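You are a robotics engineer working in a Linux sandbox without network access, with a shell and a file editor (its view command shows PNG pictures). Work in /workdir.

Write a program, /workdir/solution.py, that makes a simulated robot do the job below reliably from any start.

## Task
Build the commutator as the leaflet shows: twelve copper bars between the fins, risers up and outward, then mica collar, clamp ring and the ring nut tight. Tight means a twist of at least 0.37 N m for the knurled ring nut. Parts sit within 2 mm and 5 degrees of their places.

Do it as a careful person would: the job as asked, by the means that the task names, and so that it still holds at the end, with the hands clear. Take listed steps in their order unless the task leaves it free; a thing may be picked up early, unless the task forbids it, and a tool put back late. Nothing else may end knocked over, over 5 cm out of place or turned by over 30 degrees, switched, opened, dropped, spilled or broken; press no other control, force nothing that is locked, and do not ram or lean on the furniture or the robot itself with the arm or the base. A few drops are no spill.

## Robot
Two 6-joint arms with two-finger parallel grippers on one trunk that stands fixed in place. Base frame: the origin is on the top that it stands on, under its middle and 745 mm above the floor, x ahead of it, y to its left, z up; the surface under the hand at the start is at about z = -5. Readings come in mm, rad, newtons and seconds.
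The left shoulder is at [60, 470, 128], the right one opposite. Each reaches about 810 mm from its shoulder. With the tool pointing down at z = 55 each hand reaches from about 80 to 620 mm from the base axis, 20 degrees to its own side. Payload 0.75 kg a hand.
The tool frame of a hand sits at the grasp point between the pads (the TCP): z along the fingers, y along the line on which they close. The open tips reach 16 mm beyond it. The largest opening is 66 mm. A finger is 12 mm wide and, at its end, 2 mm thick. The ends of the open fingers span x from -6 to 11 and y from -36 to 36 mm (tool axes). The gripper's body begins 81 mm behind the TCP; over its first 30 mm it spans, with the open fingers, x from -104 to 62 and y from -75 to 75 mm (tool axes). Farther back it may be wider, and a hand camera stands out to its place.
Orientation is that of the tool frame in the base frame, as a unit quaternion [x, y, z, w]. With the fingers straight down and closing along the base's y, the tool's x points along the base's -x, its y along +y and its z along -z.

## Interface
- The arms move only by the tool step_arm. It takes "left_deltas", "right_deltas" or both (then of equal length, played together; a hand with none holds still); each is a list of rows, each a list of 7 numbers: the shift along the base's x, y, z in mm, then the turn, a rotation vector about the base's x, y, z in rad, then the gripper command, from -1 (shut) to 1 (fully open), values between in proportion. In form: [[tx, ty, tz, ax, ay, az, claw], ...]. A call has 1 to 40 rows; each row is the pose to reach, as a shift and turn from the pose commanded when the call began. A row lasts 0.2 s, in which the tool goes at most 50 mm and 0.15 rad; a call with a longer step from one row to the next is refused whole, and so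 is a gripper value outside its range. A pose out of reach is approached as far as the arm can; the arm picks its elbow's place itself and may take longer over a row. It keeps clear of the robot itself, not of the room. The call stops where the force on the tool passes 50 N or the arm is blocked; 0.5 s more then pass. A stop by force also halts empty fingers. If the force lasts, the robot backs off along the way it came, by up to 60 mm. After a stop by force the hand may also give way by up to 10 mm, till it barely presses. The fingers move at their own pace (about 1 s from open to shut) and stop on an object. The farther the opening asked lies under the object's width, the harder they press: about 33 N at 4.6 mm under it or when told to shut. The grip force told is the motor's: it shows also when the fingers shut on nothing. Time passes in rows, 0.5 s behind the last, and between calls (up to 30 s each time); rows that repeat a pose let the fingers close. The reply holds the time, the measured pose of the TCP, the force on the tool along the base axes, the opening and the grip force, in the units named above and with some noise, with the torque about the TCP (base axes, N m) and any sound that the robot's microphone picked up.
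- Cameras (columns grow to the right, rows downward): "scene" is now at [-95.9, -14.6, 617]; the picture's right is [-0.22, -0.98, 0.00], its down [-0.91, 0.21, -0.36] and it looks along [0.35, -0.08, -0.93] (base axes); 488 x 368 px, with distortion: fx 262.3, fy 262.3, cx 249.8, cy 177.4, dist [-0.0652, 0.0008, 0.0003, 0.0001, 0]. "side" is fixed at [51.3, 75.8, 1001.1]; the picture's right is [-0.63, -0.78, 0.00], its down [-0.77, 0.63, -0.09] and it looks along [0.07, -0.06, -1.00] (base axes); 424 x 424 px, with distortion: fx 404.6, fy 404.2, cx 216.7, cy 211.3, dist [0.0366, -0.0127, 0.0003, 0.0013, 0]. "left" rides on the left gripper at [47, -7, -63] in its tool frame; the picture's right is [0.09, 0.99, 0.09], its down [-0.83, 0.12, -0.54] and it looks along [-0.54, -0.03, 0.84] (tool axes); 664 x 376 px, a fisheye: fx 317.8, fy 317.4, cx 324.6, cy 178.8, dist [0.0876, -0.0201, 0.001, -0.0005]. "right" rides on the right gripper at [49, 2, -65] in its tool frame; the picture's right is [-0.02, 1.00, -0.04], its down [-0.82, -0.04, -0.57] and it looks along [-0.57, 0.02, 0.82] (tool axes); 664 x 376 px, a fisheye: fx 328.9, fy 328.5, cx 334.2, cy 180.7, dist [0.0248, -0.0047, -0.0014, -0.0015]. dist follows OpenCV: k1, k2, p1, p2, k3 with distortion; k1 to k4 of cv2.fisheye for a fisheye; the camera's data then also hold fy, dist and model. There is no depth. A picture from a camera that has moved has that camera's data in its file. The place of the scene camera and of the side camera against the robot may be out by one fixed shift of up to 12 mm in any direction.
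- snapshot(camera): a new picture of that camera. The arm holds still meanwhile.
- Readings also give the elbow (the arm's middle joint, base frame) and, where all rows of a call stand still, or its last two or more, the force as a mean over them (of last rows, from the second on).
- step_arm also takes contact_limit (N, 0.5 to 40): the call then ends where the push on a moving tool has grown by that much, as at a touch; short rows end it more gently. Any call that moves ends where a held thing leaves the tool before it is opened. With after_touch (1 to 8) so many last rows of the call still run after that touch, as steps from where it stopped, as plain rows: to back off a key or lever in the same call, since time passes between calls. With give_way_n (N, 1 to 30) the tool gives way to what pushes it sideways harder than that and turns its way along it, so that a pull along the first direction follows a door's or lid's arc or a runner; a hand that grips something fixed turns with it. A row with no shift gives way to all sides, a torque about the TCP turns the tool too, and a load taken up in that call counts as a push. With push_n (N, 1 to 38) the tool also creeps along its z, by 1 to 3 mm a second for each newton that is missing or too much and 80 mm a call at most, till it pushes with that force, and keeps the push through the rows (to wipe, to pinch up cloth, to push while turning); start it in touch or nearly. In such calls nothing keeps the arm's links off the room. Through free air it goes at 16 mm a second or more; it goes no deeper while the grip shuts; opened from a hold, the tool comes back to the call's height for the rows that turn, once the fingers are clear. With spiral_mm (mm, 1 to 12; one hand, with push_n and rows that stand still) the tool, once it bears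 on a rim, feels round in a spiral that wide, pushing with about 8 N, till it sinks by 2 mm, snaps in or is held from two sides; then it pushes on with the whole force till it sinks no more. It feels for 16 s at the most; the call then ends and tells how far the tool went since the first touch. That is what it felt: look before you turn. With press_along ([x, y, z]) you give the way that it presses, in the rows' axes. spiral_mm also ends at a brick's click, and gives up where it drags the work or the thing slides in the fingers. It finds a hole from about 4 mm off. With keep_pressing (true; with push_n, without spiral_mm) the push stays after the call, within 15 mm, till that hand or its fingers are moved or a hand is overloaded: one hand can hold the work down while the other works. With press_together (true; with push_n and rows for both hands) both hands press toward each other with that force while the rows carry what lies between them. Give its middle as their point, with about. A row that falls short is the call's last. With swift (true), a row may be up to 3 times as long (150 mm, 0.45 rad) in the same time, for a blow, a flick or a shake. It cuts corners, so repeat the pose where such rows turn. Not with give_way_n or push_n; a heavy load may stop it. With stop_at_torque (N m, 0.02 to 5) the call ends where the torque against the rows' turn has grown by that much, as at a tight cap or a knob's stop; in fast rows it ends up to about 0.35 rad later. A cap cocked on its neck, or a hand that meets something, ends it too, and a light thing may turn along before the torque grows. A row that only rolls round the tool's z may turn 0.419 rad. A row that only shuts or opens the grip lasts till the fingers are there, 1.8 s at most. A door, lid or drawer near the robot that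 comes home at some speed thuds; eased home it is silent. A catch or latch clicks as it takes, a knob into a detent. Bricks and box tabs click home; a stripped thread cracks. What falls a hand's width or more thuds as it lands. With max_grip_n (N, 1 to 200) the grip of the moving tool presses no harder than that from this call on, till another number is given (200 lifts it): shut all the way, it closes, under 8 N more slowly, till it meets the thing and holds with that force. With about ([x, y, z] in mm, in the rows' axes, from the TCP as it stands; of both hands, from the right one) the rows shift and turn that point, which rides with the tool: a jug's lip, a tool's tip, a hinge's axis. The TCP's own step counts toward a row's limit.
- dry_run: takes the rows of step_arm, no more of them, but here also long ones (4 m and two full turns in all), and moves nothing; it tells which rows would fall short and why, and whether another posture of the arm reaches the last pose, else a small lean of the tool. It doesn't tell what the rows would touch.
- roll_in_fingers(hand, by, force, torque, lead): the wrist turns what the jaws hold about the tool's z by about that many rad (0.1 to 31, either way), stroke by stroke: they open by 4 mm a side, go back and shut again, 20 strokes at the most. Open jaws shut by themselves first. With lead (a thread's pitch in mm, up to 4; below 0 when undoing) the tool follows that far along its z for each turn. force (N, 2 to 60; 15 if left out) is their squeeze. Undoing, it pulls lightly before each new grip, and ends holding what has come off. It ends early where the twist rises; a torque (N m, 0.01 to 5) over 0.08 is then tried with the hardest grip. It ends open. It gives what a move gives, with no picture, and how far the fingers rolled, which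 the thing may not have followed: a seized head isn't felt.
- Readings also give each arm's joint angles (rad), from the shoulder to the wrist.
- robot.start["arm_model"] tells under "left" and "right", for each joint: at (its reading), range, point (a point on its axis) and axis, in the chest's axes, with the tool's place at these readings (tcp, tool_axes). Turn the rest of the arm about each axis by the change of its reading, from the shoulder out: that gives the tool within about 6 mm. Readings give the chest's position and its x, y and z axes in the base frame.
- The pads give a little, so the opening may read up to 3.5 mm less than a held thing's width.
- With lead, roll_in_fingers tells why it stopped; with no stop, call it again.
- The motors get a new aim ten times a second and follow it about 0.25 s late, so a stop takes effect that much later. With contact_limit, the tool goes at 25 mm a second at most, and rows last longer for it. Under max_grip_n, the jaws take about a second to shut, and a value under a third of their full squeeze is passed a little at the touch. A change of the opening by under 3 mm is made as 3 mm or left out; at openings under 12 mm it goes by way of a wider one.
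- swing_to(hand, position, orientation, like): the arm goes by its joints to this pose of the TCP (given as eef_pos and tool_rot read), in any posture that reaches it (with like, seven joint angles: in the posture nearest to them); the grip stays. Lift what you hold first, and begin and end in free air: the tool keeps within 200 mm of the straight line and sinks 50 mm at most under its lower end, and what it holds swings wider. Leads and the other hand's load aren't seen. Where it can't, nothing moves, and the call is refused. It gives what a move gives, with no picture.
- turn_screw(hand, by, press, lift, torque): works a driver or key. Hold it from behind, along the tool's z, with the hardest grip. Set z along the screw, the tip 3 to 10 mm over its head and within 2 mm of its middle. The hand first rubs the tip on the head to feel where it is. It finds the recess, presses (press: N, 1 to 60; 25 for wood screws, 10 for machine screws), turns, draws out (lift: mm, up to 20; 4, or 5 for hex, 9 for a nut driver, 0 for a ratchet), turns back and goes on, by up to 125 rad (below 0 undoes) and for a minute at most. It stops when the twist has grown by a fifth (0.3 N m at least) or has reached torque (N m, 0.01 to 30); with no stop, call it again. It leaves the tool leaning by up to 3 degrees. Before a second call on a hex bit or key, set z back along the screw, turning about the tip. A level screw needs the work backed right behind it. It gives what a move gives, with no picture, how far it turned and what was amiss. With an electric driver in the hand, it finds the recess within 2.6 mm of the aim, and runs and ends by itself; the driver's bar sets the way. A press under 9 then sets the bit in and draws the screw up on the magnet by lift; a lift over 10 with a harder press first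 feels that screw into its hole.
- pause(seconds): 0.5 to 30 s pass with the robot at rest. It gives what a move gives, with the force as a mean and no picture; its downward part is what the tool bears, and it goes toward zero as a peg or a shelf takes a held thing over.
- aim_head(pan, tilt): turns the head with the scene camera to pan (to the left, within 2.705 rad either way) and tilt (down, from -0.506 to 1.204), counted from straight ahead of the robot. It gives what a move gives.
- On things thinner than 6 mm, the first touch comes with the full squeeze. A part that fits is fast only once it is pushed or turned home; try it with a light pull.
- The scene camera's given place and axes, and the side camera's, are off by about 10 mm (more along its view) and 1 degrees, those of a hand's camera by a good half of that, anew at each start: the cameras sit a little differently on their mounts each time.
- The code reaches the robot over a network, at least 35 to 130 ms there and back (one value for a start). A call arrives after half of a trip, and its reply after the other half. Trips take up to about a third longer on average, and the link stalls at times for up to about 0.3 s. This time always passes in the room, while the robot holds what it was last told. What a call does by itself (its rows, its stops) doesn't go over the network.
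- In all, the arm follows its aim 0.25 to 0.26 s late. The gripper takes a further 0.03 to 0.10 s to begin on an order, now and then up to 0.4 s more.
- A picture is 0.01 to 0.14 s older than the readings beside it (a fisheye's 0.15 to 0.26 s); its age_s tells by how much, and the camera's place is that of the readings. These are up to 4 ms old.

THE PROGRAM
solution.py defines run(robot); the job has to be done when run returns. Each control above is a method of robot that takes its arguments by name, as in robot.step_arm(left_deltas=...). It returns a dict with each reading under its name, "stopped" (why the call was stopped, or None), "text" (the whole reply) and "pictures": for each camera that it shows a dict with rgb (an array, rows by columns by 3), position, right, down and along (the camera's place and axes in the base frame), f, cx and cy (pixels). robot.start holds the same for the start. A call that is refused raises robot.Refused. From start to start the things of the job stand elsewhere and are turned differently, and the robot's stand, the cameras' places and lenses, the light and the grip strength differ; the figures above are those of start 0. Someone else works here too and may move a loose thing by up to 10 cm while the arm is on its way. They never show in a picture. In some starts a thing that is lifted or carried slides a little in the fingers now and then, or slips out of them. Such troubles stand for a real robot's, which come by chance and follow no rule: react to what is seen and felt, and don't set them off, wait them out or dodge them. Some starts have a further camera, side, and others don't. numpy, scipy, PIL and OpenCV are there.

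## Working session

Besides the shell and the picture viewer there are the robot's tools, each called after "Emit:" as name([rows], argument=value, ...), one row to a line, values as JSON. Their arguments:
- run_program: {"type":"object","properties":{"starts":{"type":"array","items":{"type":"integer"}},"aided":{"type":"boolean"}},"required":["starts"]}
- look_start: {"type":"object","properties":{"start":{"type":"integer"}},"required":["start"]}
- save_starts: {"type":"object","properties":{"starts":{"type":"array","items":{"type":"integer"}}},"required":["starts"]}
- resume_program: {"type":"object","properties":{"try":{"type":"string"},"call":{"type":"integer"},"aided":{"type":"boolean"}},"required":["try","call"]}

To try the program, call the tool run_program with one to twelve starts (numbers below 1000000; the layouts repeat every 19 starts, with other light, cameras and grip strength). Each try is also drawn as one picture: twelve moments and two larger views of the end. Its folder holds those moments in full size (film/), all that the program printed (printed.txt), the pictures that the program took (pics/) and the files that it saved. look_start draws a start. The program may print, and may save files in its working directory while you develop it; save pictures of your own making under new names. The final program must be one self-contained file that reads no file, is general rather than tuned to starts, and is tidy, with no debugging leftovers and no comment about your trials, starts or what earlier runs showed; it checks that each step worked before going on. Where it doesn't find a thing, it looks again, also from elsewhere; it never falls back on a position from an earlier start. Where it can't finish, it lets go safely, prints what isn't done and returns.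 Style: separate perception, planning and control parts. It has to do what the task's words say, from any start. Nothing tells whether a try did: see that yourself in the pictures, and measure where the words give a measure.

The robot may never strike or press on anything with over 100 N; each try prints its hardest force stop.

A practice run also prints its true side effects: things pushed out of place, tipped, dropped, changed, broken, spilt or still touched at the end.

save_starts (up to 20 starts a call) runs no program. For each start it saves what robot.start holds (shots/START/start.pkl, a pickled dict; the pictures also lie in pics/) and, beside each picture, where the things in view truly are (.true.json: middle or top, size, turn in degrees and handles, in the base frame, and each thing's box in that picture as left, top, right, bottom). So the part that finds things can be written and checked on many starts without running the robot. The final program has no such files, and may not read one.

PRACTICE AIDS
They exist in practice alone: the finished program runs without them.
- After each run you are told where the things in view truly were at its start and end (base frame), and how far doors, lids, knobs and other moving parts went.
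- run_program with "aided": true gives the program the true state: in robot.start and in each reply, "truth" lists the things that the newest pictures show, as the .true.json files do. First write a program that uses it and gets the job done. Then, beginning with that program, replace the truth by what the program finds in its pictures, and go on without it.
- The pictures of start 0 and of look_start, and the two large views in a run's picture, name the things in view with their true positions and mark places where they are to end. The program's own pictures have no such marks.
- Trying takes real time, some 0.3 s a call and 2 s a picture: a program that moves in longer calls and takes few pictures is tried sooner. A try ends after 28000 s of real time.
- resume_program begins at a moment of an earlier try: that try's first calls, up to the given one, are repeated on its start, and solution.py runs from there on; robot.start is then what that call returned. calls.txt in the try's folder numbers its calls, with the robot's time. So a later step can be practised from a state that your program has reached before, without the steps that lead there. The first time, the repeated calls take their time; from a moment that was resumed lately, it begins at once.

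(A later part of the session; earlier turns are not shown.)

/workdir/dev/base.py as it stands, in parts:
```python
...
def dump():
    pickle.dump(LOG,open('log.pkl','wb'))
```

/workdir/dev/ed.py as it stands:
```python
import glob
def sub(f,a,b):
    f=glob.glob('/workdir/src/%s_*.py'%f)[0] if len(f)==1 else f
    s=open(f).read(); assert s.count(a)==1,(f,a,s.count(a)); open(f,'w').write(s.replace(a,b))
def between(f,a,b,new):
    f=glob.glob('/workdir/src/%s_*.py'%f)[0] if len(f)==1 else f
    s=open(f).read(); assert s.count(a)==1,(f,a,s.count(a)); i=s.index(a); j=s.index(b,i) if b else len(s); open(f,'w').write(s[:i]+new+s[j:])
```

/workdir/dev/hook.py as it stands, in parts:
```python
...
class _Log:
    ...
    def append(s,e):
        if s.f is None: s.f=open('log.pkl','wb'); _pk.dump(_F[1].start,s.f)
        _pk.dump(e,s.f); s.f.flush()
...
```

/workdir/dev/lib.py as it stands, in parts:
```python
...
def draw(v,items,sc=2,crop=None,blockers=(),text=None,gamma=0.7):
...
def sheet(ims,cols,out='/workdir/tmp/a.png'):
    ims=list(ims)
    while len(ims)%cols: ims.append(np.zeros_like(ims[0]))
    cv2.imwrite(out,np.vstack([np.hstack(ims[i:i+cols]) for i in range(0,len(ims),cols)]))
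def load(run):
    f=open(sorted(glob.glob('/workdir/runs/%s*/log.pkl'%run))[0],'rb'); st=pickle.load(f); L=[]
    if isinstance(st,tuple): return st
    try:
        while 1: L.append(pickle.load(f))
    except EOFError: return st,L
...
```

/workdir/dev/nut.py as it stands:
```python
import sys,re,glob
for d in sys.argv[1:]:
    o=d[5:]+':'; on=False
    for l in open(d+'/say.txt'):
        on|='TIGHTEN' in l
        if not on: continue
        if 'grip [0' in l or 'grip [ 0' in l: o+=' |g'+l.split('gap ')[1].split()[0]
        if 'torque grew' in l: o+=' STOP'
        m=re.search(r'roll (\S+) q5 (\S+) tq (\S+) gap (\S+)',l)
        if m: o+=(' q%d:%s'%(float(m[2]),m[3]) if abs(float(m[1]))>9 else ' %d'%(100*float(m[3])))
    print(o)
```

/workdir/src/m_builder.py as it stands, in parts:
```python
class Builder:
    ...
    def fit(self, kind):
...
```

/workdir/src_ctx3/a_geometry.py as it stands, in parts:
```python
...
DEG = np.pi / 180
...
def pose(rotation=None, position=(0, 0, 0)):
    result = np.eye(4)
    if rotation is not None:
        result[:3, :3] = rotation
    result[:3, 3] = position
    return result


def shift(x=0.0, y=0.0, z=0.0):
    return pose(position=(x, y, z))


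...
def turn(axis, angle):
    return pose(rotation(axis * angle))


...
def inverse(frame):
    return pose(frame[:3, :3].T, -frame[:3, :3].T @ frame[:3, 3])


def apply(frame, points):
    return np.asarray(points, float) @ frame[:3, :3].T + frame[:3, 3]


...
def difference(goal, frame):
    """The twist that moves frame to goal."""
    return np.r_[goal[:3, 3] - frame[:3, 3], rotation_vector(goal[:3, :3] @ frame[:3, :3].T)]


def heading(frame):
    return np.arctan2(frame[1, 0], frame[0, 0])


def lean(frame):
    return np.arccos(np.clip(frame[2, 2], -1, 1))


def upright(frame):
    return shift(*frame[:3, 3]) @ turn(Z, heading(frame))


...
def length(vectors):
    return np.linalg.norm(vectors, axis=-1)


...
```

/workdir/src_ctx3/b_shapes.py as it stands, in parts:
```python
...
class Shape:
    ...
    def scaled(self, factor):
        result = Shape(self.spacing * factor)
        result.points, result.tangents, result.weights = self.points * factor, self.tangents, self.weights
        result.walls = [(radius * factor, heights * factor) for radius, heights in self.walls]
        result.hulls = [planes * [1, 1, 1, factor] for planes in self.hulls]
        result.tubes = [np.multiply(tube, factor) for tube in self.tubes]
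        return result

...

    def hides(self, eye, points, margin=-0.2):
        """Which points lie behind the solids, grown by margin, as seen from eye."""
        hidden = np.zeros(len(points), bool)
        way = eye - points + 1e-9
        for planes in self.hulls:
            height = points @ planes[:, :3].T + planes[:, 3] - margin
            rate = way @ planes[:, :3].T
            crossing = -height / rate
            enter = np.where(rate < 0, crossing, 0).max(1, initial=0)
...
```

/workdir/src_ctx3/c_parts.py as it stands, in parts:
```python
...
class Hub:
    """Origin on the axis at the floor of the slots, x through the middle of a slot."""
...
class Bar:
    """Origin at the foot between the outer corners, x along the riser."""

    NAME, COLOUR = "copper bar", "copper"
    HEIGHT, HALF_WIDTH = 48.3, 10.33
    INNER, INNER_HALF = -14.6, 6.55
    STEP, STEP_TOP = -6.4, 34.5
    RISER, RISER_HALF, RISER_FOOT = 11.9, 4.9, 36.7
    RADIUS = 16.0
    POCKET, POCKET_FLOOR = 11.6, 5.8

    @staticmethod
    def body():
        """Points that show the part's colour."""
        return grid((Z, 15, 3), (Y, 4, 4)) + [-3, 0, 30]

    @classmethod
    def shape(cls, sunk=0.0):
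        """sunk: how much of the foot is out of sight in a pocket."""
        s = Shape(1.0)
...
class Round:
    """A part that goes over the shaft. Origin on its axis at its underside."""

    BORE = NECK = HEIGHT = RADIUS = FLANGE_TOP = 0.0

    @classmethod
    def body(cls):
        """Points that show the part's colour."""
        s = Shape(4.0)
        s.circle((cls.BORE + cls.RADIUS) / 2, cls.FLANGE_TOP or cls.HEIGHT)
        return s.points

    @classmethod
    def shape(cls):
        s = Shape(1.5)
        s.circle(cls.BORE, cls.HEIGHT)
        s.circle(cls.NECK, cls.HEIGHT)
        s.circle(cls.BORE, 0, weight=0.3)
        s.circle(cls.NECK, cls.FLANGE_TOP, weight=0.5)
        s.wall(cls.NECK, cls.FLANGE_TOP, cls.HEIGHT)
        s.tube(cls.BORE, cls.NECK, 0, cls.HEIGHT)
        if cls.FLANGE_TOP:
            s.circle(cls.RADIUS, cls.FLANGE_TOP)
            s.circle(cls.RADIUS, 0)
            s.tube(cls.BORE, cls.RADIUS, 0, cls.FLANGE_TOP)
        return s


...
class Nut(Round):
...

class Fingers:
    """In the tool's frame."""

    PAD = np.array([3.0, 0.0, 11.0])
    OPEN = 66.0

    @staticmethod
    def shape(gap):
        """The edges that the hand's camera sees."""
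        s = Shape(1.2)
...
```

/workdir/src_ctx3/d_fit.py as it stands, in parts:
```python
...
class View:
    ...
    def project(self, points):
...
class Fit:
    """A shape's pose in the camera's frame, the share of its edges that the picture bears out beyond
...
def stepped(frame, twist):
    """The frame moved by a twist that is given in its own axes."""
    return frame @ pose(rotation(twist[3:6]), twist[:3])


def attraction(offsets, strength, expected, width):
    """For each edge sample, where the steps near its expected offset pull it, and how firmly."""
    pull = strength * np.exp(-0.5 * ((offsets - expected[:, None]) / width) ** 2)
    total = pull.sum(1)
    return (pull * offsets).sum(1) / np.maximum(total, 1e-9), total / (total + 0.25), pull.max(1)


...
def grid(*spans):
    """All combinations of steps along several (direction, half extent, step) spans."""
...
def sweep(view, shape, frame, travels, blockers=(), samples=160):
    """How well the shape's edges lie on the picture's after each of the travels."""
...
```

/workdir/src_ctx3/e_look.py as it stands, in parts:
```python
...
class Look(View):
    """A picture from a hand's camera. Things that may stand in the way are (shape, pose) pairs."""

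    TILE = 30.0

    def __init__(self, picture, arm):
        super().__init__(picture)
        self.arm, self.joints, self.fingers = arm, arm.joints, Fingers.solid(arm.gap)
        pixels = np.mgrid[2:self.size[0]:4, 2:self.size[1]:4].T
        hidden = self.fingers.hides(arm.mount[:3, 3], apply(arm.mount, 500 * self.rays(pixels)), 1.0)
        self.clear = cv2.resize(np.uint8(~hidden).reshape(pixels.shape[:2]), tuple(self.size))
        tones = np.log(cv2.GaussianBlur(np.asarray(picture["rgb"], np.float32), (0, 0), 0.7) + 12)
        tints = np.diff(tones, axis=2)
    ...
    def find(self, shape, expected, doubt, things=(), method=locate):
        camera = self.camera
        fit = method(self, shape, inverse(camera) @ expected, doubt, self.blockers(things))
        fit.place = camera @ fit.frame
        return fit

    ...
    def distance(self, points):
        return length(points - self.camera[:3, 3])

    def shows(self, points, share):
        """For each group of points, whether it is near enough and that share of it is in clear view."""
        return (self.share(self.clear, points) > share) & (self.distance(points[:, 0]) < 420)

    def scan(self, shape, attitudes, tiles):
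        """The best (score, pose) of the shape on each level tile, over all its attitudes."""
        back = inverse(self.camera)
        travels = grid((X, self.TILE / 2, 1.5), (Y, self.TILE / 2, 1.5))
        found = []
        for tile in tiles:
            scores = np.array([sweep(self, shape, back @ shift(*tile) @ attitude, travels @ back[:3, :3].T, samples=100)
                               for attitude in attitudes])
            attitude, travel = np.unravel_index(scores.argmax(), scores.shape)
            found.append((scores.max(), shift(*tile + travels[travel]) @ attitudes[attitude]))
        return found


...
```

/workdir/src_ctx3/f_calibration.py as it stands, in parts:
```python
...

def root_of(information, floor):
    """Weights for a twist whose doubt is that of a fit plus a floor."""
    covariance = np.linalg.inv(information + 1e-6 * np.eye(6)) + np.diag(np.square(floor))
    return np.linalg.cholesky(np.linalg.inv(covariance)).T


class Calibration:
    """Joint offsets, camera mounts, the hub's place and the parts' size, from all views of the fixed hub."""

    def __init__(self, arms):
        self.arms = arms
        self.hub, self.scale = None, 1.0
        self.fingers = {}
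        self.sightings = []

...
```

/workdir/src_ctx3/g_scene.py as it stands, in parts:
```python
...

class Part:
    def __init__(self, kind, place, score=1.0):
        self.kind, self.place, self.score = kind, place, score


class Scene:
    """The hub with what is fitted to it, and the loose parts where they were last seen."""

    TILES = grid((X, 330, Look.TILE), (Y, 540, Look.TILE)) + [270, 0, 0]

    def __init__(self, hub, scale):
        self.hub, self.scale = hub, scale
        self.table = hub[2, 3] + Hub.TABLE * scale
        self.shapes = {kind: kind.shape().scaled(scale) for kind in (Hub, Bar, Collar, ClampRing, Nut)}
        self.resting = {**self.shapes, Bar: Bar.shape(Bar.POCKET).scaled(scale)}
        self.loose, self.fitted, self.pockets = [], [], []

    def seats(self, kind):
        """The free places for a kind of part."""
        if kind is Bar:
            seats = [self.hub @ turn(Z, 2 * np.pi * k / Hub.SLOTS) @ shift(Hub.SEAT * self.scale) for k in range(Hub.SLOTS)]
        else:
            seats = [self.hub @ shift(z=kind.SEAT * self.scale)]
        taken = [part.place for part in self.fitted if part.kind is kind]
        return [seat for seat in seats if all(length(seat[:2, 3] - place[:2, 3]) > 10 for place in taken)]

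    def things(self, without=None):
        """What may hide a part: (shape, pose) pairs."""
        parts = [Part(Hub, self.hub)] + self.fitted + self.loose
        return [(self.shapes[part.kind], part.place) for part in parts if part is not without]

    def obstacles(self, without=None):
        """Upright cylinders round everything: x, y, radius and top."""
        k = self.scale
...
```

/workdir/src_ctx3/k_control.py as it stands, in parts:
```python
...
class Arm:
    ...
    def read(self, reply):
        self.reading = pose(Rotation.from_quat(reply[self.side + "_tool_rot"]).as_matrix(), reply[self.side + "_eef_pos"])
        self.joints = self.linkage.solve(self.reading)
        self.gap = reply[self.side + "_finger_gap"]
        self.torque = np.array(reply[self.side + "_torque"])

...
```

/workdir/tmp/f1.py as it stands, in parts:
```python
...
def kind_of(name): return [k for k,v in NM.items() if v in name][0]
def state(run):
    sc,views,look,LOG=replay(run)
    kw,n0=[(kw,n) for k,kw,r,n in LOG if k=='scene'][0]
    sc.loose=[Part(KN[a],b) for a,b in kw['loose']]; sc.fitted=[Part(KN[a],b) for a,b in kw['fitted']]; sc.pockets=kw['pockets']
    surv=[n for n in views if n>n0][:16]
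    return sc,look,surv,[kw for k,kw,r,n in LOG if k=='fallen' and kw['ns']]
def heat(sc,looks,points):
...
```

```bash
cd /workdir && cat > tmp/f2.py <<'E'
__name__='x'
exec(open('/workdir/tmp/f1.py').read())
def attitudes(step, spins, most=np.pi):
    out=[]
    for tilt in np.arange(0,most+1e-6,step):
        n=max(1,round(2*np.pi*np.sin(tilt)/step))
        for i,j in itertools.product(range(n),range(spins)):
            out.append(turn(Z,2*np.pi*i/n)@turn(Y,tilt)@turn(Z,2*np.pi*(j+i/2)/spins))
    return out
def agree(looks, shape, place, doubt, things=()):
    doubt=np.array(doubt)
    for share in (1,1,0.3,0.1):
        fits=[look.find(shape,place,doubt*share,things,refine) for look in looks]
        roots=[root_of(fit.information,[0.5]*3+[0.005]*3) for fit in fits]
        pulls=[root@difference(inverse(place)@fit.place,np.eye(4)) for root,fit in zip(roots,fits)]
        place=stepped(place,np.linalg.lstsq(np.vstack(roots+[np.diag(1/doubt)]),np.concatenate(pulls+[np.zeros(6)]),rcond=None)[0])
    return sum(f.score*f.sight for f in fits)/(sum(f.sight for f in fits)+30),place
def identify(sc,kind,looks,point,step=15*DEG,spins=12):
    shape=sc.shapes[kind]; mid=np.array([-4,0,25.]) if kind is Bar else Z*kind.HEIGHT/2
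    travels=grid((X,8,1.6),(Y,8,1.6),(Z,12,4))
    found=[]; t=time.time()
    backs=[inverse(l.camera) for l in looks]
    for att in attitudes(step,spins if kind is Bar else 1):
        place=shift(*point)@att@shift(*-mid)
        s=sum(sweep(l,shape,b@place,travels@b[:3,:3].T,samples=80) for l,b in zip(looks,backs))/len(looks)
        found.append((s.max(),shift(*travels[s.argmax()])@place))
    found.sort(key=lambda c:-c[0]); t1=time.time()
    things=[(s,p) for s,p in sc.things() if length(p[:2,3]-point[:2])<110]
    res=[(*agree(looks,shape,p,[4,4,4,.15,.15,.25 if kind is Bar else .001],things),i,s) for i,(s,p) in enumerate(found[:24])]
    res.sort(key=lambda c:-c[0])
    print('   t %.0f %.0f'%(t1-t,time.time()-t1),'off',(apply(res[0][1],mid)-point).round(),' '.join('%.2f(#%d %.2f %d°)'%(a,i,s,np.degrees(length(difference(p,res[0][1])[3:]))) for a,p,i,s in res[:2]+[r for r in res if length(difference(r[1],res[0][1])[3:])>.2][:2]),'n same',sum(length(difference(r[1],res[0][1])[3:])<.1 for r in res))
    return res[0][:2]
ims=[]
for run in sys.argv[1:]:
    sc,look,surv,fallen=state(run)
    for f in fallen:
        kind=kind_of(f['x']['name'])
        if kind is not Bar: continue
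        L=[look(n) for n in f['ns']]; c=np.array(f['x']['centre'],float)
        pts=grid((X,40,4),(Y,40,4),(Z,28,4))+c; h=heat(sc,L,pts); w=np.maximum(h-.7*h.max(),0); p=w@pts/w.sum()
        print(run,f['ns'],c,h.max().round(2),(p-c).round())
        if h.max()<.5: continue
        s,pl=identify(sc,kind,L,p)
        for v in L[:2]: v.rgb=v.raw; ims.append(draw(v,[(sc.shapes[kind],inverse(v.camera)@pl)],1.5,(165,165),text='%s:%d %.2f'%(run[9:],v.n,s)))
sheet(ims,8)
E
python tmp/f2.py 018_start9 018_start11 018_start16 018_start2
```

```text
018_start9 [205, 208, 211, 214] [205. -30.   6.] 0.78 [ 8. -1. -3.]
   t 10 5 off [-0.  1. -0.] 0.52(#9 0.15 0°) 0.52(#8 0.15 0°) 0.27(#2 0.16 178°) 0.24(#5 0.16 179°) n same 6
018_start9 [219, 222, 225, 228] [  85. -119.    6.] 0.73 [10. -1. -4.]
   t 10 5 off [ 0. -0.  1.] 0.50(#6 0.14 0°) 0.50(#2 0.15 0°) 0.25(#7 0.14 179°) 0.24(#20 0.12 20°) n same 7
018_start9 [233, 235, 238, 241] [ 169. -161.   22.] 0.23 [11. 21.  1.]
018_start9 [245, 247, 250, 253] [ 229. -109.   22.] 0.52 [-35.  21.  -7.]
   t 10 5 off [-5. -8. 16.] 0.14(#11 0.07 0°) 0.13(#14 0.07 62°) 0.13(#14 0.07 62°) 0.12(#17 0.07 168°) n same 1
018_start9 [257, 259, 262, 265] [ 235. -151.   22.] 0.43 [-37.  38.   0.]
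018_start9 [296, 298, 301, 303] [126. 212.  22.] 0.79 [16. 12. -3.]
   t 10 4 off [-2. -6. -9.] 0.13(#6 0.08 0°) 0.13(#0 0.10 51°) 0.13(#0 0.10 51°) 0.12(#1 0.09 89°) n same 1
018_start9 [307, 309, 312, 315] [199. 141.   6.] 0.71 [11. 18. -8.]
   t 9 6 off [-6. -8.  8.] 0.21(#3 0.17 0°) 0.21(#7 0.16 94°) 0.21(#7 0.16 94°) 0.20(#1 0.17 22°) n same 1
018_start11 [215, 218, 221, 224] [ 29. 199.  22.] 0.79 [  4. -13.   2.]
   t 9 4 off [-4.  5. -7.] 0.16(#12 0.10 0°) 0.16(#18 0.10 166°) 0.16(#18 0.10 166°) 0.15(#5 0.11 169°) n same 1
018_start11 [229, 232, 235, 237] [ 29. 156.  22.] 0.78 [ 4.  5. -0.]
   t 9 4 off [-1. -5. -0.] 0.43(#3 0.11 0°) 0.43(#1 0.14 1°) 0.20(#2 0.11 177°) 0.16(#14 0.10 123°) n same 4
018_start11 [242, 245, 248] [90. 65.  2.] 0.74 [ 6. -3. -5.]
   t 7 3 off [-0.  1.  3.] 0.46(#0 0.26 0°) 0.43(#11 0.14 1°) 0.26(#1 0.17 86°) 0.24(#2 0.17 114°) n same 2
018_start11 [267, 269, 272, 274] [ 146. -184.   22.] 0.69 [9. 7. 0.]
   t 10 5 off [-8. -7. -1.] 0.45(#0 0.24 0°) 0.44(#17 0.11 0°) 0.22(#9 0.11 178°) 0.20(#4 0.12 179°) n same 2
018_start11 [278, 280, 283, 286] [ 179. -163.   16.] 0.7 [-18. -11.   4.]
   t 10 4 off [ -4.  -9. -17.] 0.19(#2 0.10 0°) 0.18(#0 0.11 142°) 0.18(#0 0.11 142°) 0.15(#18 0.10 92°) n same 1
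018_start16 [210, 212, 215, 217] [336.  65.   4.] 0.74 [-1. -4. -6.]
   t 10 5 off [-1.  2.  2.] 0.47(#1 0.17 0°) 0.47(#20 0.12 0°) 0.26(#2 0.17 89°) 0.25(#4 0.15 108°) n same 7
018_start16 [221, 223, 226, 228] [252. 108.  23.] 0.78 [-6.  1.  2.]
   t 9 5 off [-0.  0. -3.] 0.44(#2 0.13 0°) 0.44(#1 0.14 0°) 0.23(#3 0.13 16°) 0.18(#4 0.12 176°) n same 3
018_start16 [247, 249, 252, 255] [ 199. -220.   23.] 0.78 [-3. -0.  2.]
   t 9 4 off [-0. -1. -3.] 0.46(#3 0.11 0°) 0.46(#0 0.18 0°) 0.21(#10 0.10 178°) 0.15(#20 0.10 167°) n same 2
018_start16 [260, 263, 266, 269] [ 260. -126.    3.] 0.78 [-3.  0. -3.]
   t 10 6 off [ 0. -0.  3.] 0.47(#3 0.15 0°) 0.47(#0 0.18 0°) 0.23(#2 0.15 54°) 0.23(#8 0.13 152°) n same 4
018_start2 [213, 216, 219, 221] [262. 210.  30.] 0.79 [-2. -2. -2.]
   t 10 4 off [0. 1. 0.] 0.50(#0 0.16 0°) 0.50(#7 0.10 0°) 0.17(#11 0.10 179°) 0.15(#6 0.11 157°) n same 7
018_start2 [225, 228, 231, 233] [289.  83.   7.] 0.79 [ 1. -0. -4.]
   t 10 4 off [-0. -0.  4.] 0.59(#6 0.16 0°) 0.59(#21 0.14 0°) 0.34(#13 0.15 179°) 0.33(#18 0.14 178°) n same 6
018_start2 [253, 256, 259, 261] [ 185. -165.   28.] 0.76 [-2.  0. -4.]
   t 10 5 off [-1. -1.  2.] 0.45(#0 0.21 0°) 0.45(#8 0.11 0°) 0.22(#2 0.13 178°) 0.18(#20 0.10 131°) n same 4
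018_start2 [265, 268, 271, 273] [ 224. -225.   11.] 0.73 [ 0. -1. -5.]
   t 10 4 off [-0.  1.  1.] 0.48(#4 0.18 0°) 0.48(#0 0.23 0°) 0.35(#2 0.20 179°) 0.34(#7 0.18 179°) n same 2
```

View /workdir/tmp/a.png

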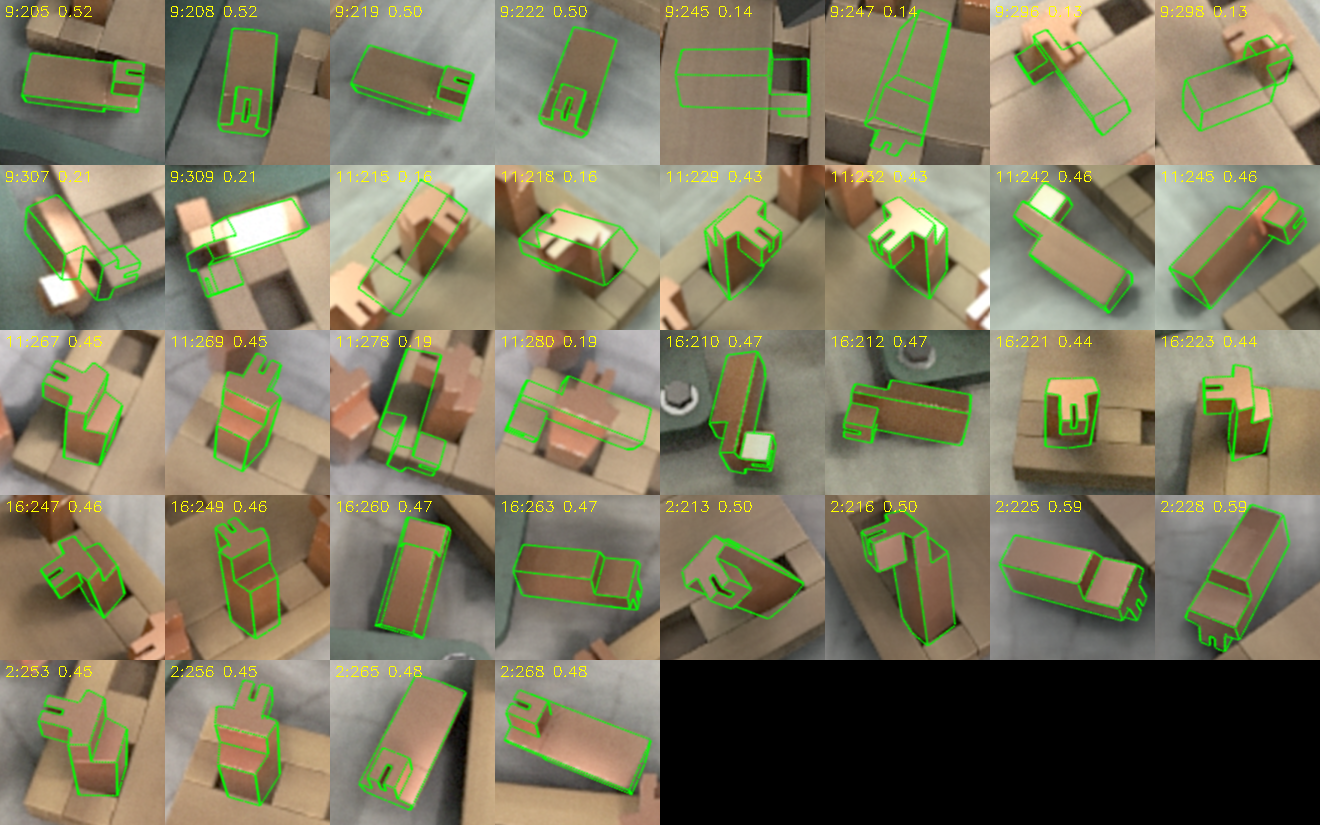

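```bash
cd /workdir && python dev/nut.py runs/016_start11 runs/016_start4 runs/016_start9 runs/016_start12 runs/016_start17| cut -c1-400; python - <<'E'
exec(open('/workdir/dev/lib.py').read())
st,LOG=load('016_start15')
for k,kw,r,n in LOG:
    if n==230 and r: print(r['text'][:700]); print(r.keys())
E
grep -n "GRASP_NUT" -A9 runs/016_start4/say.txt | cut -c1-200 | head -34
```

```text
016_start11: |g44.9 q130:0.13 |g44.0 q130:0.14 |g44.7 q131:0.14 |g44.8 q131:0.13 |g44.9 q130:0.17 |g43.6 STOP q-66:-0.28 -3 42 80 78 75 77 75 76 72 69 74 63 64 68 68 15 |g44.7 STOP q-146:-0.33 1 44 51 47 44 46 41 34 32 28 26 24 18 17 8 9 |g44.7 STOP q-146:-0.35 -12 40 50 48 42 41 33 35 35 34 28 23 18 16 8 4 |g44.7 STOP q-146:-0.36 -8 38 54 51 48 44 37 33 31 28 28 28 22 16 13 5 |g44.7 STOP q-146:-0
016_start4: |g42.1 q130:0.19 |g43.4 q130:0.13 |g43.2 q130:0.15 |g42.1 q130:0.14 |g43.4 q130:0.11 |g43.2 STOP q-133:-0.25 18 65 74 78 81
016_start9: |g42.5 q130:0.18 |g43.6 q130:0.22 |g43.8 q130:0.2 |g42.9 q130:0.19 |g43.6 STOP q-9:-0.94 -35 -4 47 94
016_start12: |g42.5 q130:0.16 |g43.7 q130:0.15 |g43.7 q130:0.16 |g42.5 q130:0.14 |g43.7 STOP q-59:-0.45 -2 34 77 77 82
016_start17: |g43.5 q130:0.15 |g42.9 q130:0.18 |g42.9 q130:0.13 |g43.5 q131:0.12 |g42.9 q131:0.17 |g43.0 STOP q18:-0.47 5 50 79 80 83
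time_s: 491.9
left_eef_pos: [237.4, 387.0, 199.5]
left_tool_rot: [0.705, 0.708, -0.028, -0.009]
left_wrist_force: [-1.3, 0.6, -1.2]
left_mean force: [4.1, -3.18, 2.53]
left_torque: [-0.05, 0.03, -0.06]
left_finger_gap: 50.3
left_grip_force: 0.0
left_joint angles: [0.393, -0.517, 0.0, 2.152, 0.044, 1.545, -1.176]
left_elbow: [-28.9, 507.0, 418.0]
right_eef_pos: [288.4, -256.6, 85.6]
right_tool_rot: [-0.618, 0.786, 0.001, -0.017]
right_wrist_force: [-0.2, 0.2, 0.0]
right_mean force: [-0.2, 0.05, -3.9]
right_torque: [-0.07, 0.02, -0.05]
right_finger_gap: 0.0
right_grip_force: 25.1
right_joint angles: [0.749, -0.012, 0.0, 2.082, 0.005, 1.105, -0.586]
right_elbow: [101.1, -431.8, 429.2]
right joi
dict_keys(['stopped', 'text', 'time_s', 'left_eef_pos', 'left_tool_rot', 'left_wrist_force', 'left_mean force', 'left_torque', 'left_finger_gap', 'left_grip_force', 'left_joint angles', 'left_elbow', 'right_eef_pos', 'right_tool_rot', 'right_wrist_force', 'right_mean force', 'right_torque', 'right_finger_gap', 'right_grip_force', 'right_joint angles', 'right_elbow', "right joints allow a turn about the tool's z of", 'chest position', 'chest axes', 'head pan, tilt', 'stopped in row 7 (right hand)', 'pictures'])
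469:#383 GRASP_NUT 
470-   #385 r move [314.9 -45.4 119.1] left [-1.3  1.   0.6 -0.   0.3  0.2] F [3.5, 5.4, 0.0] gap 58.0 Tz -0.11 
471-   #386 find 288 score 0.47 sight 174 [ 316.7  -44.    81.     0.2   -1.2 -149.9] vs exp [ 0.7 -0.3 -0.8 -1.1  0.4  0. ]
472-   #387 r move [314.1 -45.5 102.3] left [-0.1  0.6 -1.4  0.1  0.1 -0. ] F [1.0, 1.4, 4.5] gap 58.0 Tz -0.03 
473-   #388 r move [314.1 -45.5 102.3] left [-0.3  0.4 -0.2  0.1  0.1 -0. ] F [0.7, 2.7, 2.8] gap 58.0 Tz 0.0 
474-   #389 grip [0] gap 42.1 pad [316.6 -44.5  90. ]
475-   #393 roll 280.5 q5 130.7 tq 0.19 gap 42.1 F [4.2, 6.3, 1.7] pad [317.9 -45.   88.6]
476-   #394 grip [55.] gap 55.1 pad [318.1 -45.   88.6]
477:#394 GRASP_NUT 
478-   #397 r move [314.9 -45.4 118.3] left [-0.3  0.3  0.8  0.  -0.3  0.2] F [-3.7, -4.4, -0.2] gap 58.0 Tz -0.1 
479-   #398 find 288 score 0.46 sight 167 [ 317.2  -43.9   80.4   -0.4   -0.8 -149.9] vs exp [ 0.3 -0.2 -0.6 -0.5  0.7  0. ]
480-   #399 r move [314.6 -45.4 101.7] left [ 1.2  0.3 -0.1  0.1 -0.1  0. ] F [1.8, 1.0, 3.5] gap 58.0 Tz 0.11 
481-   #400 r move [314.6 -45.4 101.7] left [-0.2 -0.7 -0.  -0.2  0.1  0. ] F [-7.0, -8.9, -1.7] gap 58.0 Tz -0.08 
482-   #401 grip [0] gap 43.4 pad [318.4 -43.2  91.1]
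483-   #405 roll 280.6 q5 130.9 tq 0.13 gap 43.4 F [5.7, 9.9, 4.0] pad [317.1 -43.2  89.5]
484-   #406 grip [56.] gap 56.4 pad [317.4 -43.1  89.5]
485:#406 GRASP_NUT 
486-   #409 r move [314.9 -45.4 117.7] left [-0.7  0.1  1.4  0.1 -0.2  0.3] F [-2.1, -3.6, -1.8] gap 56.4 Tz -0.1 
487-   #410 find 288 score 0.49 sight 140 [ 316.9  -43.8   79.4   -0.8   -1.8 -149.9] vs exp [ 0.5 -0.4 -1.  -1.1  1.6  0. ]
488-   #411 r move [314.3 -45.3 100.7] left [-0.9  1.3 -2.5  0.2 -0.  -0.3] F [1.3, 2.0, 2.9] gap 56.4 Tz -0.12 
489-   #412 r move [314.3 -45.3 100.7] left [ 1.   0.3  1.5 -0.1  0.2  0.1] F [2.7, 3.6, 2.9] gap 56.4 Tz 0.07 
490-   #413 r move [314.3 -45.3 100.7] left [ 0.9  0.8  1.3 -0.1  0.   0.1] F [-5.0, -7.4, -0.4] gap 56.4 Tz -0.06 
491-   #414 r move [314.3 -45.3 100.7] left [ 0.9  0.3 -0.2  0.   0.1 -0.3] F [-6.0, -9.1, -1.6] gap 56.4 Tz -0.09 
492-   #415 grip [0] gap 43.2 pad [316.4 -44.4  90.2]
493-   #419 roll 280.9 q5 130.7 tq 0.15 gap 43.2 F [7.0, 9.5, 3.5] pad [318.1 -45.1  88.8]
494-   #420 grip [56.] gap 56.2 pad [318.1 -44.9  87.8]
495:#420 GRASP_NUT 
496-   #423 r move [314.9 -45.4 116.7] left [-1.   0.8  1.1  0.3 -0.1  0.3] F [-3.9, -8.0, -4.2] gap 56.2 Tz -0.14 
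497-   #424 find 288 score 0.58 sight 125 [ 317.3  -43.9   78.4   -1.2   -1.4 -149.9] vs exp [ 0.2 -0.1 -1.  -0.6  1.8  0. ]
498-   #425 r move [314.7 -45.4  99.8] left [ 1.6 -0.6 -2.5 -0.4  0.1 -0.3] F [1.2, 2.5, 2.8] gap 56.2 Tz -0.11 
499-   #426 r move [314.7 -45.4  99.8] left [-0.9  2.4 -0.9  0.2 -0.   0.2] F [-4.7, -7.7, -1.1] gap 56.2 Tz 0.11 
500-   #427 r move [314.7 -45.4  99.8] left [-0.6 -0.1 -0.3  0.1 -0.1  0.1] F [-6.2, -9.3, -1.5] gap 56.2 Tz -0.05 
501-   #428 grip [0] gap 42.1 pad [317.6 -43.8  89.1]
502-   #434 roll 280.5 q5 130.8 tq 0.14 gap 42.1 F [-0.5, 1.2, -2.2] pad [317.8 -43.9  87.8]
```

```bash
cd /workdir && python - <<'E'
exec(open('dev/ed.py').read())
# ---- shapes
sub('b','''    def hides(self, eye''','''    def clearance(self, points):
        """About how far each point lies outside the solids."""
        radial, z = length(points[:, :2]), points[:, 2]
        gaps = [(points @ planes[:, :3].T + planes[:, 3]).max(1) for planes in self.hulls]
        gaps += [np.max([inner - radial if inner else -outer + radial, radial - outer, z0 - z, z - z1], axis=0)
                 for inner, outer, z0, z1 in self.tubes]
        return np.min(gaps, axis=0)

    def hides(self, eye'''.replace("inner - radial if inner else -outer + radial","inner - radial"))
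# ---- parts
sub('c','''    POCKET, POCKET_FLOOR = 11.6, 5.8

''','''    POCKET, POCKET_FLOOR, RACK_MARGIN = 11.6, 5.8, 27.0

    @staticmethod
    def middle():
        return np.array([-4.0, 0.0, 25.0])

''')
sub('c','''    BORE = NECK = HEIGHT = RADIUS = FLANGE_TOP = 0.0

''','''    BORE = NECK = HEIGHT = RADIUS = FLANGE_TOP = 0.0

    @classmethod
    def middle(cls):
        return Z * cls.HEIGHT / 2

''')
sub('c','''class Fingers:
''','''KINDS = Bar, Collar, ClampRing, Nut


class Fingers:
''')
# ---- fit / look
between('f','def root_of(','class Calibration','')
sub('d','def attraction(','''def root_of(information, floor):
    """Weights for a twist whose doubt is that of a fit plus a floor."""
    covariance = np.linalg.inv(information + 1e-6 * np.eye(6)) + np.diag(np.square(floor))
    return np.linalg.cholesky(np.linalg.inv(covariance)).T


def attraction(''')
between('e','    def scan(',None,'''    def sweep(self, shape, place, travels, samples):
        back = inverse(self.camera)
        return sweep(self, shape, back @ place, travels @ back[:3, :3].T, samples=samples)

    def scan(self, shape, attitudes, tiles):
        """The best (score, pose) of the shape on each level tile, over all its attitudes."""
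        travels = grid((X, self.TILE / 2, 1.5), (Y, self.TILE / 2, 1.5))
        found = []
        for tile in tiles:
            scores = np.array([self.sweep(shape, shift(*tile) @ attitude, travels, 100) for attitude in attitudes])
            attitude, travel = np.unravel_index(scores.argmax(), scores.shape)
            found.append((scores.max(), shift(*tile + travels[travel]) @ attitudes[attitude]))
        return found

    def votes(self, colour, points, things):
        """For each point, how much of the colour shows round it beside the things, and how much could."""
        free = self.clear.copy()
        for shape, place in things:
            corners = apply(inverse(self.camera) @ place, shape.points[::3])
            if corners[:, 2].min() > 20:
                cv2.fillConvexPoly(free, cv2.convexHull(np.int32(self.project(corners))), 0)
        free = np.float32(cv2.erode(free, np.ones((5, 5))))
        masks = [cv2.GaussianBlur(mask, (0, 0), 7) for mask in (free * self.colours[colour], free)]
        batches = np.array_split(points[:, None], len(points) // 30000 + 1)
        return [np.concatenate([self.share(mask, batch) for batch in batches]) * (self.distance(points) < self.RANGE)
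                for mask in masks]


def distinct(candidates, spacing, middle=(0, 0, 0)):
    """The best of the (score, pose) candidates in each neighbourhood, best first."""
    kept = []
    for score, frame in sorted(candidates, key=lambda candidate: -candidate[0]):
        if all(length(apply(frame, middle) - apply(other, middle)) > spacing for _, other in kept):
            kept.append((score, frame))
    return kept


def all_attitudes(spins, step=15 * DEG):
    """Turns that point a shape's z every way, each with so many spins about it."""
    attitudes = []
    for tilt in np.arange(0, np.pi + step / 2, step):
        count = max(1, round(2 * np.pi * np.sin(tilt) / step))
        attitudes += [turn(Z, 2 * np.pi * i / count) @ turn(Y, tilt) @ turn(Z, 2 * np.pi * (j + i / 2) / spins)
                      for i, j in itertools.product(range(count), range(spins))]
    return attitudes


def agree(looks, shape, place, doubt, things):
    """The (score, pose) near place that suits all the looks at once."""
    for share in (1, 1, 0.3, 0.1):
        fits = [look.find(shape, place, share * doubt, things, refine) for look in looks]
        roots = [root_of(fit.information, [0.5] * 3 + [0.005] * 3) for fit in fits]
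        pulls = [root @ difference(inverse(place) @ fit.place, np.eye(4)) for root, fit in zip(roots, fits)]
        twist = np.linalg.lstsq(np.vstack(roots + [np.diag(1 / doubt)]), np.ravel(pulls + [np.zeros(6)]), rcond=None)[0]
        place = stepped(place, twist)
    return sum(fit.score * fit.sight for fit in fits) / (sum(fit.sight for fit in fits) + 30), place


def tumble(looks, shape, places, doubt, things):
    """The best (score, pose) of a shape that lies about as one of the places says."""
    travels = grid((X, 16, 2), (Y, 16, 2), (Z, 12, 4))
    found = []
    for place in places:
        scores = sum(look.sweep(shape, place, travels, 70) for look in looks)
        found.append((scores.max(), shift(*travels[scores.argmax()]) @ place))
    found = sorted(found, key=lambda candidate: -candidate[0])[:10 + len(places) // 60]
    return max((agree(looks, shape, place, doubt, things) for _, place in found), key=lambda candidate: candidate[0])


''')
sub('e',"    TILE = 30.0\n","    TILE, RANGE = 30.0, 420.0\n")
sub('e',"< 420)","< self.RANGE)")
# ---- scene
between('g','class Part:','    def seats(','''class Part:
    def __init__(self, kind, place, score=1.0):
        self.kind, self.place, self.score = kind, place, score

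    @property
    def middle(self):
        return apply(self.place, self.kind.middle())

    @property
    def fallen(self):
        return lean(self.place) > 12 * DEG

    def sits_on(self, seat):
        """The nut counts as soon as it rests on its thread."""
        off = inverse(seat) @ self.place
        return (length(off[:2, 3]) < 3 and abs(off[2, 3]) < (12 if self.kind is Nut else 4.5) and lean(off) < 6 * DEG
                and (self.kind is not Bar or abs(heading(off)) < 8 * DEG))


class Scene:
    """The hub with what is fitted to it, and the loose parts where they were last seen."""

    TILES = grid((X, 330, Look.TILE), (Y, 540, Look.TILE)) + [270, 0, 0]

    def __init__(self, hub, scale):
        self.hub, self.scale = hub, scale
        self.table = hub[2, 3] + Hub.TABLE * scale
        self.shapes = {kind: kind.shape().scaled(scale) for kind in (Hub, *KINDS)}
        self.resting = {**self.shapes, Bar: Bar.shape(Bar.POCKET).scaled(scale)}
        self.loose, self.fitted = [], []
        self.racks = np.zeros((0, 4))

''')
between('g','    def things(',None,'''    def parts(self, kind):
        return [part for part in self.loose if part.kind is kind]

    def lacks(self, kind):
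        return len(self.parts(kind)) < len(self.seats(kind))

    def things(self, without=None):
        """The hub and the parts as (shape, pose) pairs."""
        parts = [Part(Hub, self.hub)] + self.fitted + self.loose
        return [(self.shapes[part.kind], part.place) for part in parts if part is not without]

    def obstacles(self):
        """Upright cylinders round everything: x, y, radius and top."""
        k = self.scale
        rows = [[*self.hub[:2, 3], radius * k, self.hub[2, 3] + top * k] for radius, top in
                ((1.3 * Hub.PLATE, Hub.PLATE_TOP), (Hub.CUP_OUT, Hub.FIN_TOP), (Hub.SHAFT, Hub.SHAFT_TOP))]
        for part in self.fitted + self.loose:
            points = apply(part.place, self.shapes[part.kind].points)
            rows.append([*part.middle[:2], length(points[:, :2] - part.middle[:2]).max(), points[:, 2].max()])
        return np.vstack([rows, self.racks])

    def clearances(self, points, without=None):
        """How far the points keep from the table, from the racks and from each thing."""
        racks = np.maximum(length(points[:, None, :2] - self.racks[:, :2]) - self.racks[:, 2],
                           points[:, 2:] - self.racks[:, 3])
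        return np.array([points[:, 2].min() - self.table, racks.min(initial=np.inf)]
                        + [shape.clearance(apply(inverse(place), points)).min() for shape, place in self.things(without)])

    # ------------------------------------------------------------------------------ parts that stand upright

    def candidates(self, kind, looks, attitudes, height):
        """Places at that height over the table where one of the looks shows something like the part."""
        shape, count = self.resting[kind], len(self.seats(kind))
        tiles = self.TILES + Z * (self.table + height)
        body = (grid((X, 10, 10), (Y, 10, 10))[:, None] + kind.body()[::3]).reshape(-1, 3)
        found = []
        for look in looks:
            likely = look.shows(tiles[:, None] + shape.points[::10], 0.4)
            likely &= look.share(look.colours[kind.COLOUR], tiles[:, None] + body) > 0.03
            likely &= (length(tiles - self.hub[:3, 3]) > 70) | (height > Hub.FIN_TOP)
            found += distinct(look.scan(shape, attitudes, tiles[likely]), 20)[:count + 2]
        return [place for _, place in distinct(found, 15, 20 * X)[:3 * count + 3]]

    def judged(self, kind, place, looks, tilt=0.02):
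        """The part at about that place, scored by its edges and colour in the nearest looks."""
        shape = self.resting[kind]
        looks = [look for look in looks if look.shows(apply(place, shape.points)[None], 0.7)[0]]
        looks = sorted(looks, key=lambda look: look.distance(place[:3, 3]))[:4]
        if not looks:
            return Part(kind, place, 0.0)
        fits = [look.find(shape, place, [2, 2, 2, tilt, tilt, 0.1 if kind is Bar else 0.001]) for look in looks]
        colour = np.mean([look.share(look.colours[kind.COLOUR], apply(fit.place, kind.body())[None])
                          for look, fit in zip(looks, fits)])
        score = sum(fit.score for fit in fits) / (len(fits) + 0.2) * min(1, 0.5 + colour)
        return Part(kind, pose(fits[0].place[:3, :3], np.mean([fit.place[:3, 3] for fit in fits], axis=0)), score)

    def search(self, looks):
        """Replaces the loose parts by those that the looks show standing in the racks and on the table."""
        found = []
        for kind in filter(self.seats, KINDS):
            attitudes = [turn(Z, angle) for angle in np.arange(24 if kind is Bar else 1) * 15 * DEG]
            places = self.candidates(kind, looks, attitudes, Bar.POCKET_FLOOR if kind is Bar else 0)
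            found += [self.judged(kind, place, looks) for place in places]
        self.loose = []
        for part in sorted(found, key=lambda part: -part.score):
            apart = all(length(part.place[:2, 3] - other.place[:2, 3]) > 0.8 * (part.kind.RADIUS + other.kind.RADIUS)
                        for other in self.loose)
            if self.lacks(part.kind) and apart and part.score > Fit.SOUND:
                self.loose.append(Part(part.kind, upright(part.place), part.score))
        self.note_racks()

    def note_racks(self):
        """The racks lie round the bars' feet and between them."""
        feet = [apply(part.place, X * Bar.INNER / 2)[:2] for part in self.parts(Bar)]
        top = self.table + (Bar.POCKET + Bar.POCKET_FLOOR) * self.scale
        self.racks = np.vstack([self.racks] + [[*(a + b) / 2, Bar.RACK_MARGIN * self.scale, top] for a, b in
                                               itertools.combinations_with_replacement(feet, 2) if length(a - b) < 90])

    # ------------------------------------------------------------------------------ parts that have fallen

    def stray_copper(self, looks):
        """(score, point) where the looks agree on copper that belongs to no known bar."""
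        points = grid((X, 330, 8), (Y, 540, 8), (Z, 40, 10)) + [270, 0, self.table + 50]
        bars = [(self.resting[Bar], part.place) for part in self.fitted + self.loose if part.kind is Bar]
        votes, voters = sum(np.array(look.votes(Bar.COLOUR, points, bars)) for look in looks)
        heat, found = votes / (voters + 1), []
        while heat.max() > 0.3 and len(found) < 12:
            away = length(points - points[heat.argmax()])
            found.append((heat.max(), np.average(points, 0, np.maximum(heat - 0.7 * heat.max(), 0) * (away < 35))))
            heat[away < 40] = 0
        return found

    def stray_rings(self, kind, looks):
        """(score, point) where the looks show something like a round part, either way up and at any height."""
        attitudes = [np.eye(4), shift(z=kind.HEIGHT * self.scale) @ turn(X, np.pi)]
        parts = [self.judged(kind, place, looks, 0.15) for height in (0, 14, 66)
                 for place in self.candidates(kind, looks, attitudes, height)]
        found = [(2 * part.score, shift(*part.middle)) for part in parts
                 if all(length(part.middle - other.middle) > 20 for other in self.loose)]
        return [(score, frame[:3, 3]) for score, frame in distinct(found, 25)]

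    def suspects(self, kind, looks, near):
        """Points where a missing part may lie, the likeliest first."""
        found = self.stray_copper(looks) if kind is Bar else self.stray_rings(kind, looks)
        return [point for _, point in sorted(found, key=lambda suspect: length(suspect[1] - near) / 1000 - suspect[0])]

    def identify(self, kind, looks, point):
        """Adds the part that close looks show at about that point, however it lies. Tells whether there is one."""
        places = [shift(*point) @ attitude @ shift(*-kind.middle()) for attitude in all_attitudes(12 if kind is Bar else 1)]
        things = [thing for thing in self.things() if length(thing[1][:3, 3] - point) < 120]
        doubt = np.array([4, 4, 4, 0.15, 0.15, 0.25 if kind is Bar else 0.001])
        score, place = tumble(looks, self.shapes[kind], places, doubt, things)
        if kind is Nut and place[2, 2] < 0:
            place = place @ shift(z=Nut.HEIGHT * self.scale) @ turn(X, np.pi)
        part = Part(kind, place, score)
        if score < Fit.SOUND or any(length(part.middle - other.middle) < 10 for other in self.loose):
            return False
        seats = [seat for seat in self.seats(kind) if part.sits_on(seat)]
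        if seats:
            self.fitted.append(Part(kind, seats[0]))
        else:
            self.loose.append(part)
        return True


''')
E
cat > tmp/f3.py <<'E'
__name__='x'
exec(open('/workdir/tmp/f1.py').read())
ims=[]; _t=tumble; LAST=[0]
def tumble(*a): LAST[0]=_t(*a); return LAST[0]
which=sys.argv[1]
for run in sys.argv[3:]:
    sc,look,surv,fallen=state(run); S=[look(n) for n in surv] if which=='r' else None
    for f in fallen:
        kind=kind_of(f['x']['name'])
        if (kind is Bar)!=(which=='b'): continue
        L=[look(n) for n in f['ns']]; c=np.array(f['x']['centre'],float); t=time.time()
        if kind is Bar and min(length(p.middle-c) for p in sc.loose)<17: continue
        rank=[int(length(p-c)) for p in sc.suspects(kind,S,c+[60,60,0])] if S else ''
        t1=time.time()
        spots=[p for p in sc.suspects(kind,L,c) if length(p-c)<30][:1]+[c]
        out=[]
        for p in spots:
            ok=sc.identify(kind,L,p); s,pl=LAST[0]; out.append((round(float(s),2),(apply(pl,kind.middle())-p).round().tolist(),round(np.degrees(lean(pl)))))
            if ok: break
        print(run,kind.NAME,f['ns'][0],rank,len(spots),out,'t %d %d'%(t1-t,time.time()-t1),flush=True)
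        for v in L[:1]: v.rgb=v.raw; ims.append(draw(v,[(sc.shapes[kind],inverse(v.camera)@pl)],1.5 if kind is Bar else 1.1,(165,165),text='%s:%d %.2f'%(run[9:],v.n,s)))
    pickle.dump([(p.kind.NAME,p.place) for p in sc.loose],open('/workdir/tmp/%s_%s.pkl'%(run,which),'wb'))
sheet(ims,8,'/workdir/tmp/%s.png'%sys.argv[2])
E
R="018_start9 018_start11 018_start16 018_start2 017_start2 017_start9 017_start13 017_start4"
(OMP_NUM_THREADS=1 python tmp/f3.py r a $R > tmp/r.txt 2>&1 &) ; OMP_NUM_THREADS=1 timeout 570 python tmp/f3.py b b 018_start9 018_start11 017_start9 > tmp/b.txt 2>&1; cat tmp/r.txt tmp/b.txt
```

```text
018_start9 mica collar 270 [12, 228, 261, 345, 249, 332, 350, 275, 432] 2 [(0.58, [-0.0, -0.0, -16.0], 179)] t 6 4
018_start9 clamp ring 283 [10, 167, 193, 242, 342, 421, 247, 263, 274, 297, 342] 2 [(0.52, [-0.0, -0.0, 1.0], 0)] t 19 8
018_start9 ring nut 320 [8, 115, 207, 220, 231, 237, 181, 232, 252, 277, 294, 382, 715] 2 [(0.43, [-0.0, -0.0, 2.0], 1)] t 16 6
018_start11 clamp ring 252 [9, 25, 236, 216, 158, 170, 230, 245, 231, 209, 356, 606] 2 [(0.46, [-0.0, -2.0, 3.0], 11)] t 17 8
018_start11 mica collar 290 [5, 144, 189, 250, 206, 122, 239, 240, 227, 337, 235, 350] 2 [(0.56, [0.0, 0.0, 1.0], 0)] t 5 4
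018_start11 ring nut 302 [5, 254, 131, 136, 388, 327, 407, 399] 2 [(0.47, [-0.0, -0.0, 1.0], 1)] t 14 6
018_start16 mica collar 233 [5, 234, 189, 220, 201, 137, 177, 334, 371, 331, 270, 367] 2 [(0.54, [0.0, -0.0, -17.0], 179)] t 6 5
018_start16 clamp ring 274 [4, 106, 229, 254, 242, 263, 351, 227, 418, 473, 459, 519] 2 [(0.45, [0.0, -0.0, 1.0], 179)] t 18 7
018_start16 ring nut 286 [4, 146, 181, 97, 390, 345, 149, 134, 289, 147] 2 [(0.44, [0.0, 0.0, 1.0], 1)] t 16 6
018_start2 mica collar 237 [3, 32, 140, 208, 172, 164, 174, 207, 187, 236, 40, 129, 240, 319] 2 [(0.58, [0.0, 0.0, 0.0], 0)] t 6 5
018_start2 clamp ring 277 [3, 129, 69, 106, 279, 287, 337, 304, 335, 264, 293] 2 [(0.45, [-0.0, 1.0, 1.0], 178)] t 19 7
018_start2 ring nut 289 [4, 372, 131, 154, 120, 259, 403, 392, 221, 296, 383] 2 [(0.48, [-0.0, -0.0, 1.0], 1)] t 16 6
017_start2 mica collar 237 [3, 159, 126, 166, 137, 103, 144, 214, 326, 320, 351, 282] 2 [(0.58, [-0.0, 0.0, 0.0], 0)] t 6 3
017_start2 clamp ring 270 [2, 161, 167, 182, 226, 165, 124, 394, 352, 464, 423, 425, 786] 2 [(0.54, [-0.0, -0.0, 1.0], 179)] t 18 4
017_start2 ring nut 280 [4, 386, 290, 202, 210, 401, 133, 442, 122, 404, 383, 300] 2 [(0.45, [-0.0, -0.0, 0.0], 3)] t 14 4
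018_start9 copper bar 205  2 [(0.53, [1.0, 1.0, -5.0], 89)] t 0 24
018_start9 copper bar 219  2 [(0.5, [0.0, -0.0, -3.0], 90)] t 0 24
018_start9 copper bar 296  2 [(0.35, [-3.0, -2.0, -6.0], 1)] t 0 24
018_start9 copper bar 307  2 [(0.46, [-5.0, -15.0, -3.0], 81)] t 0 26
018_start11 copper bar 215  2 [(0.42, [-1.0, -3.0, -0.0], 1)] t 0 24
018_start11 copper bar 229  2 [(0.44, [-1.0, -0.0, 0.0], 1)] t 0 24
018_start11 copper bar 242  2 [(0.46, [-1.0, 1.0, -3.0], 89)] t 0 18
018_start11 copper bar 267  2 [(0.45, [-5.0, -5.0, -2.0], 1)] t 0 25
018_start11 copper bar 278  2 [(0.44, [-2.0, -1.0, -5.0], 0)] t 0 25
017_start9 copper bar 217  2 [(0.54, [-2.0, 1.0, -9.0], 89)] t 0 20
017_start9 copper bar 227  2 [(0.5, [13.0, -2.0, -6.0], 89)] t 0 18
017_start9 copper bar 289  2 [(0.44, [-10.0, -13.0, 11.0], 48)] t 0 18
017_start9 copper bar 299  2 [(0.49, [-3.0, -21.0, 2.0], 83)] t 0 19
```

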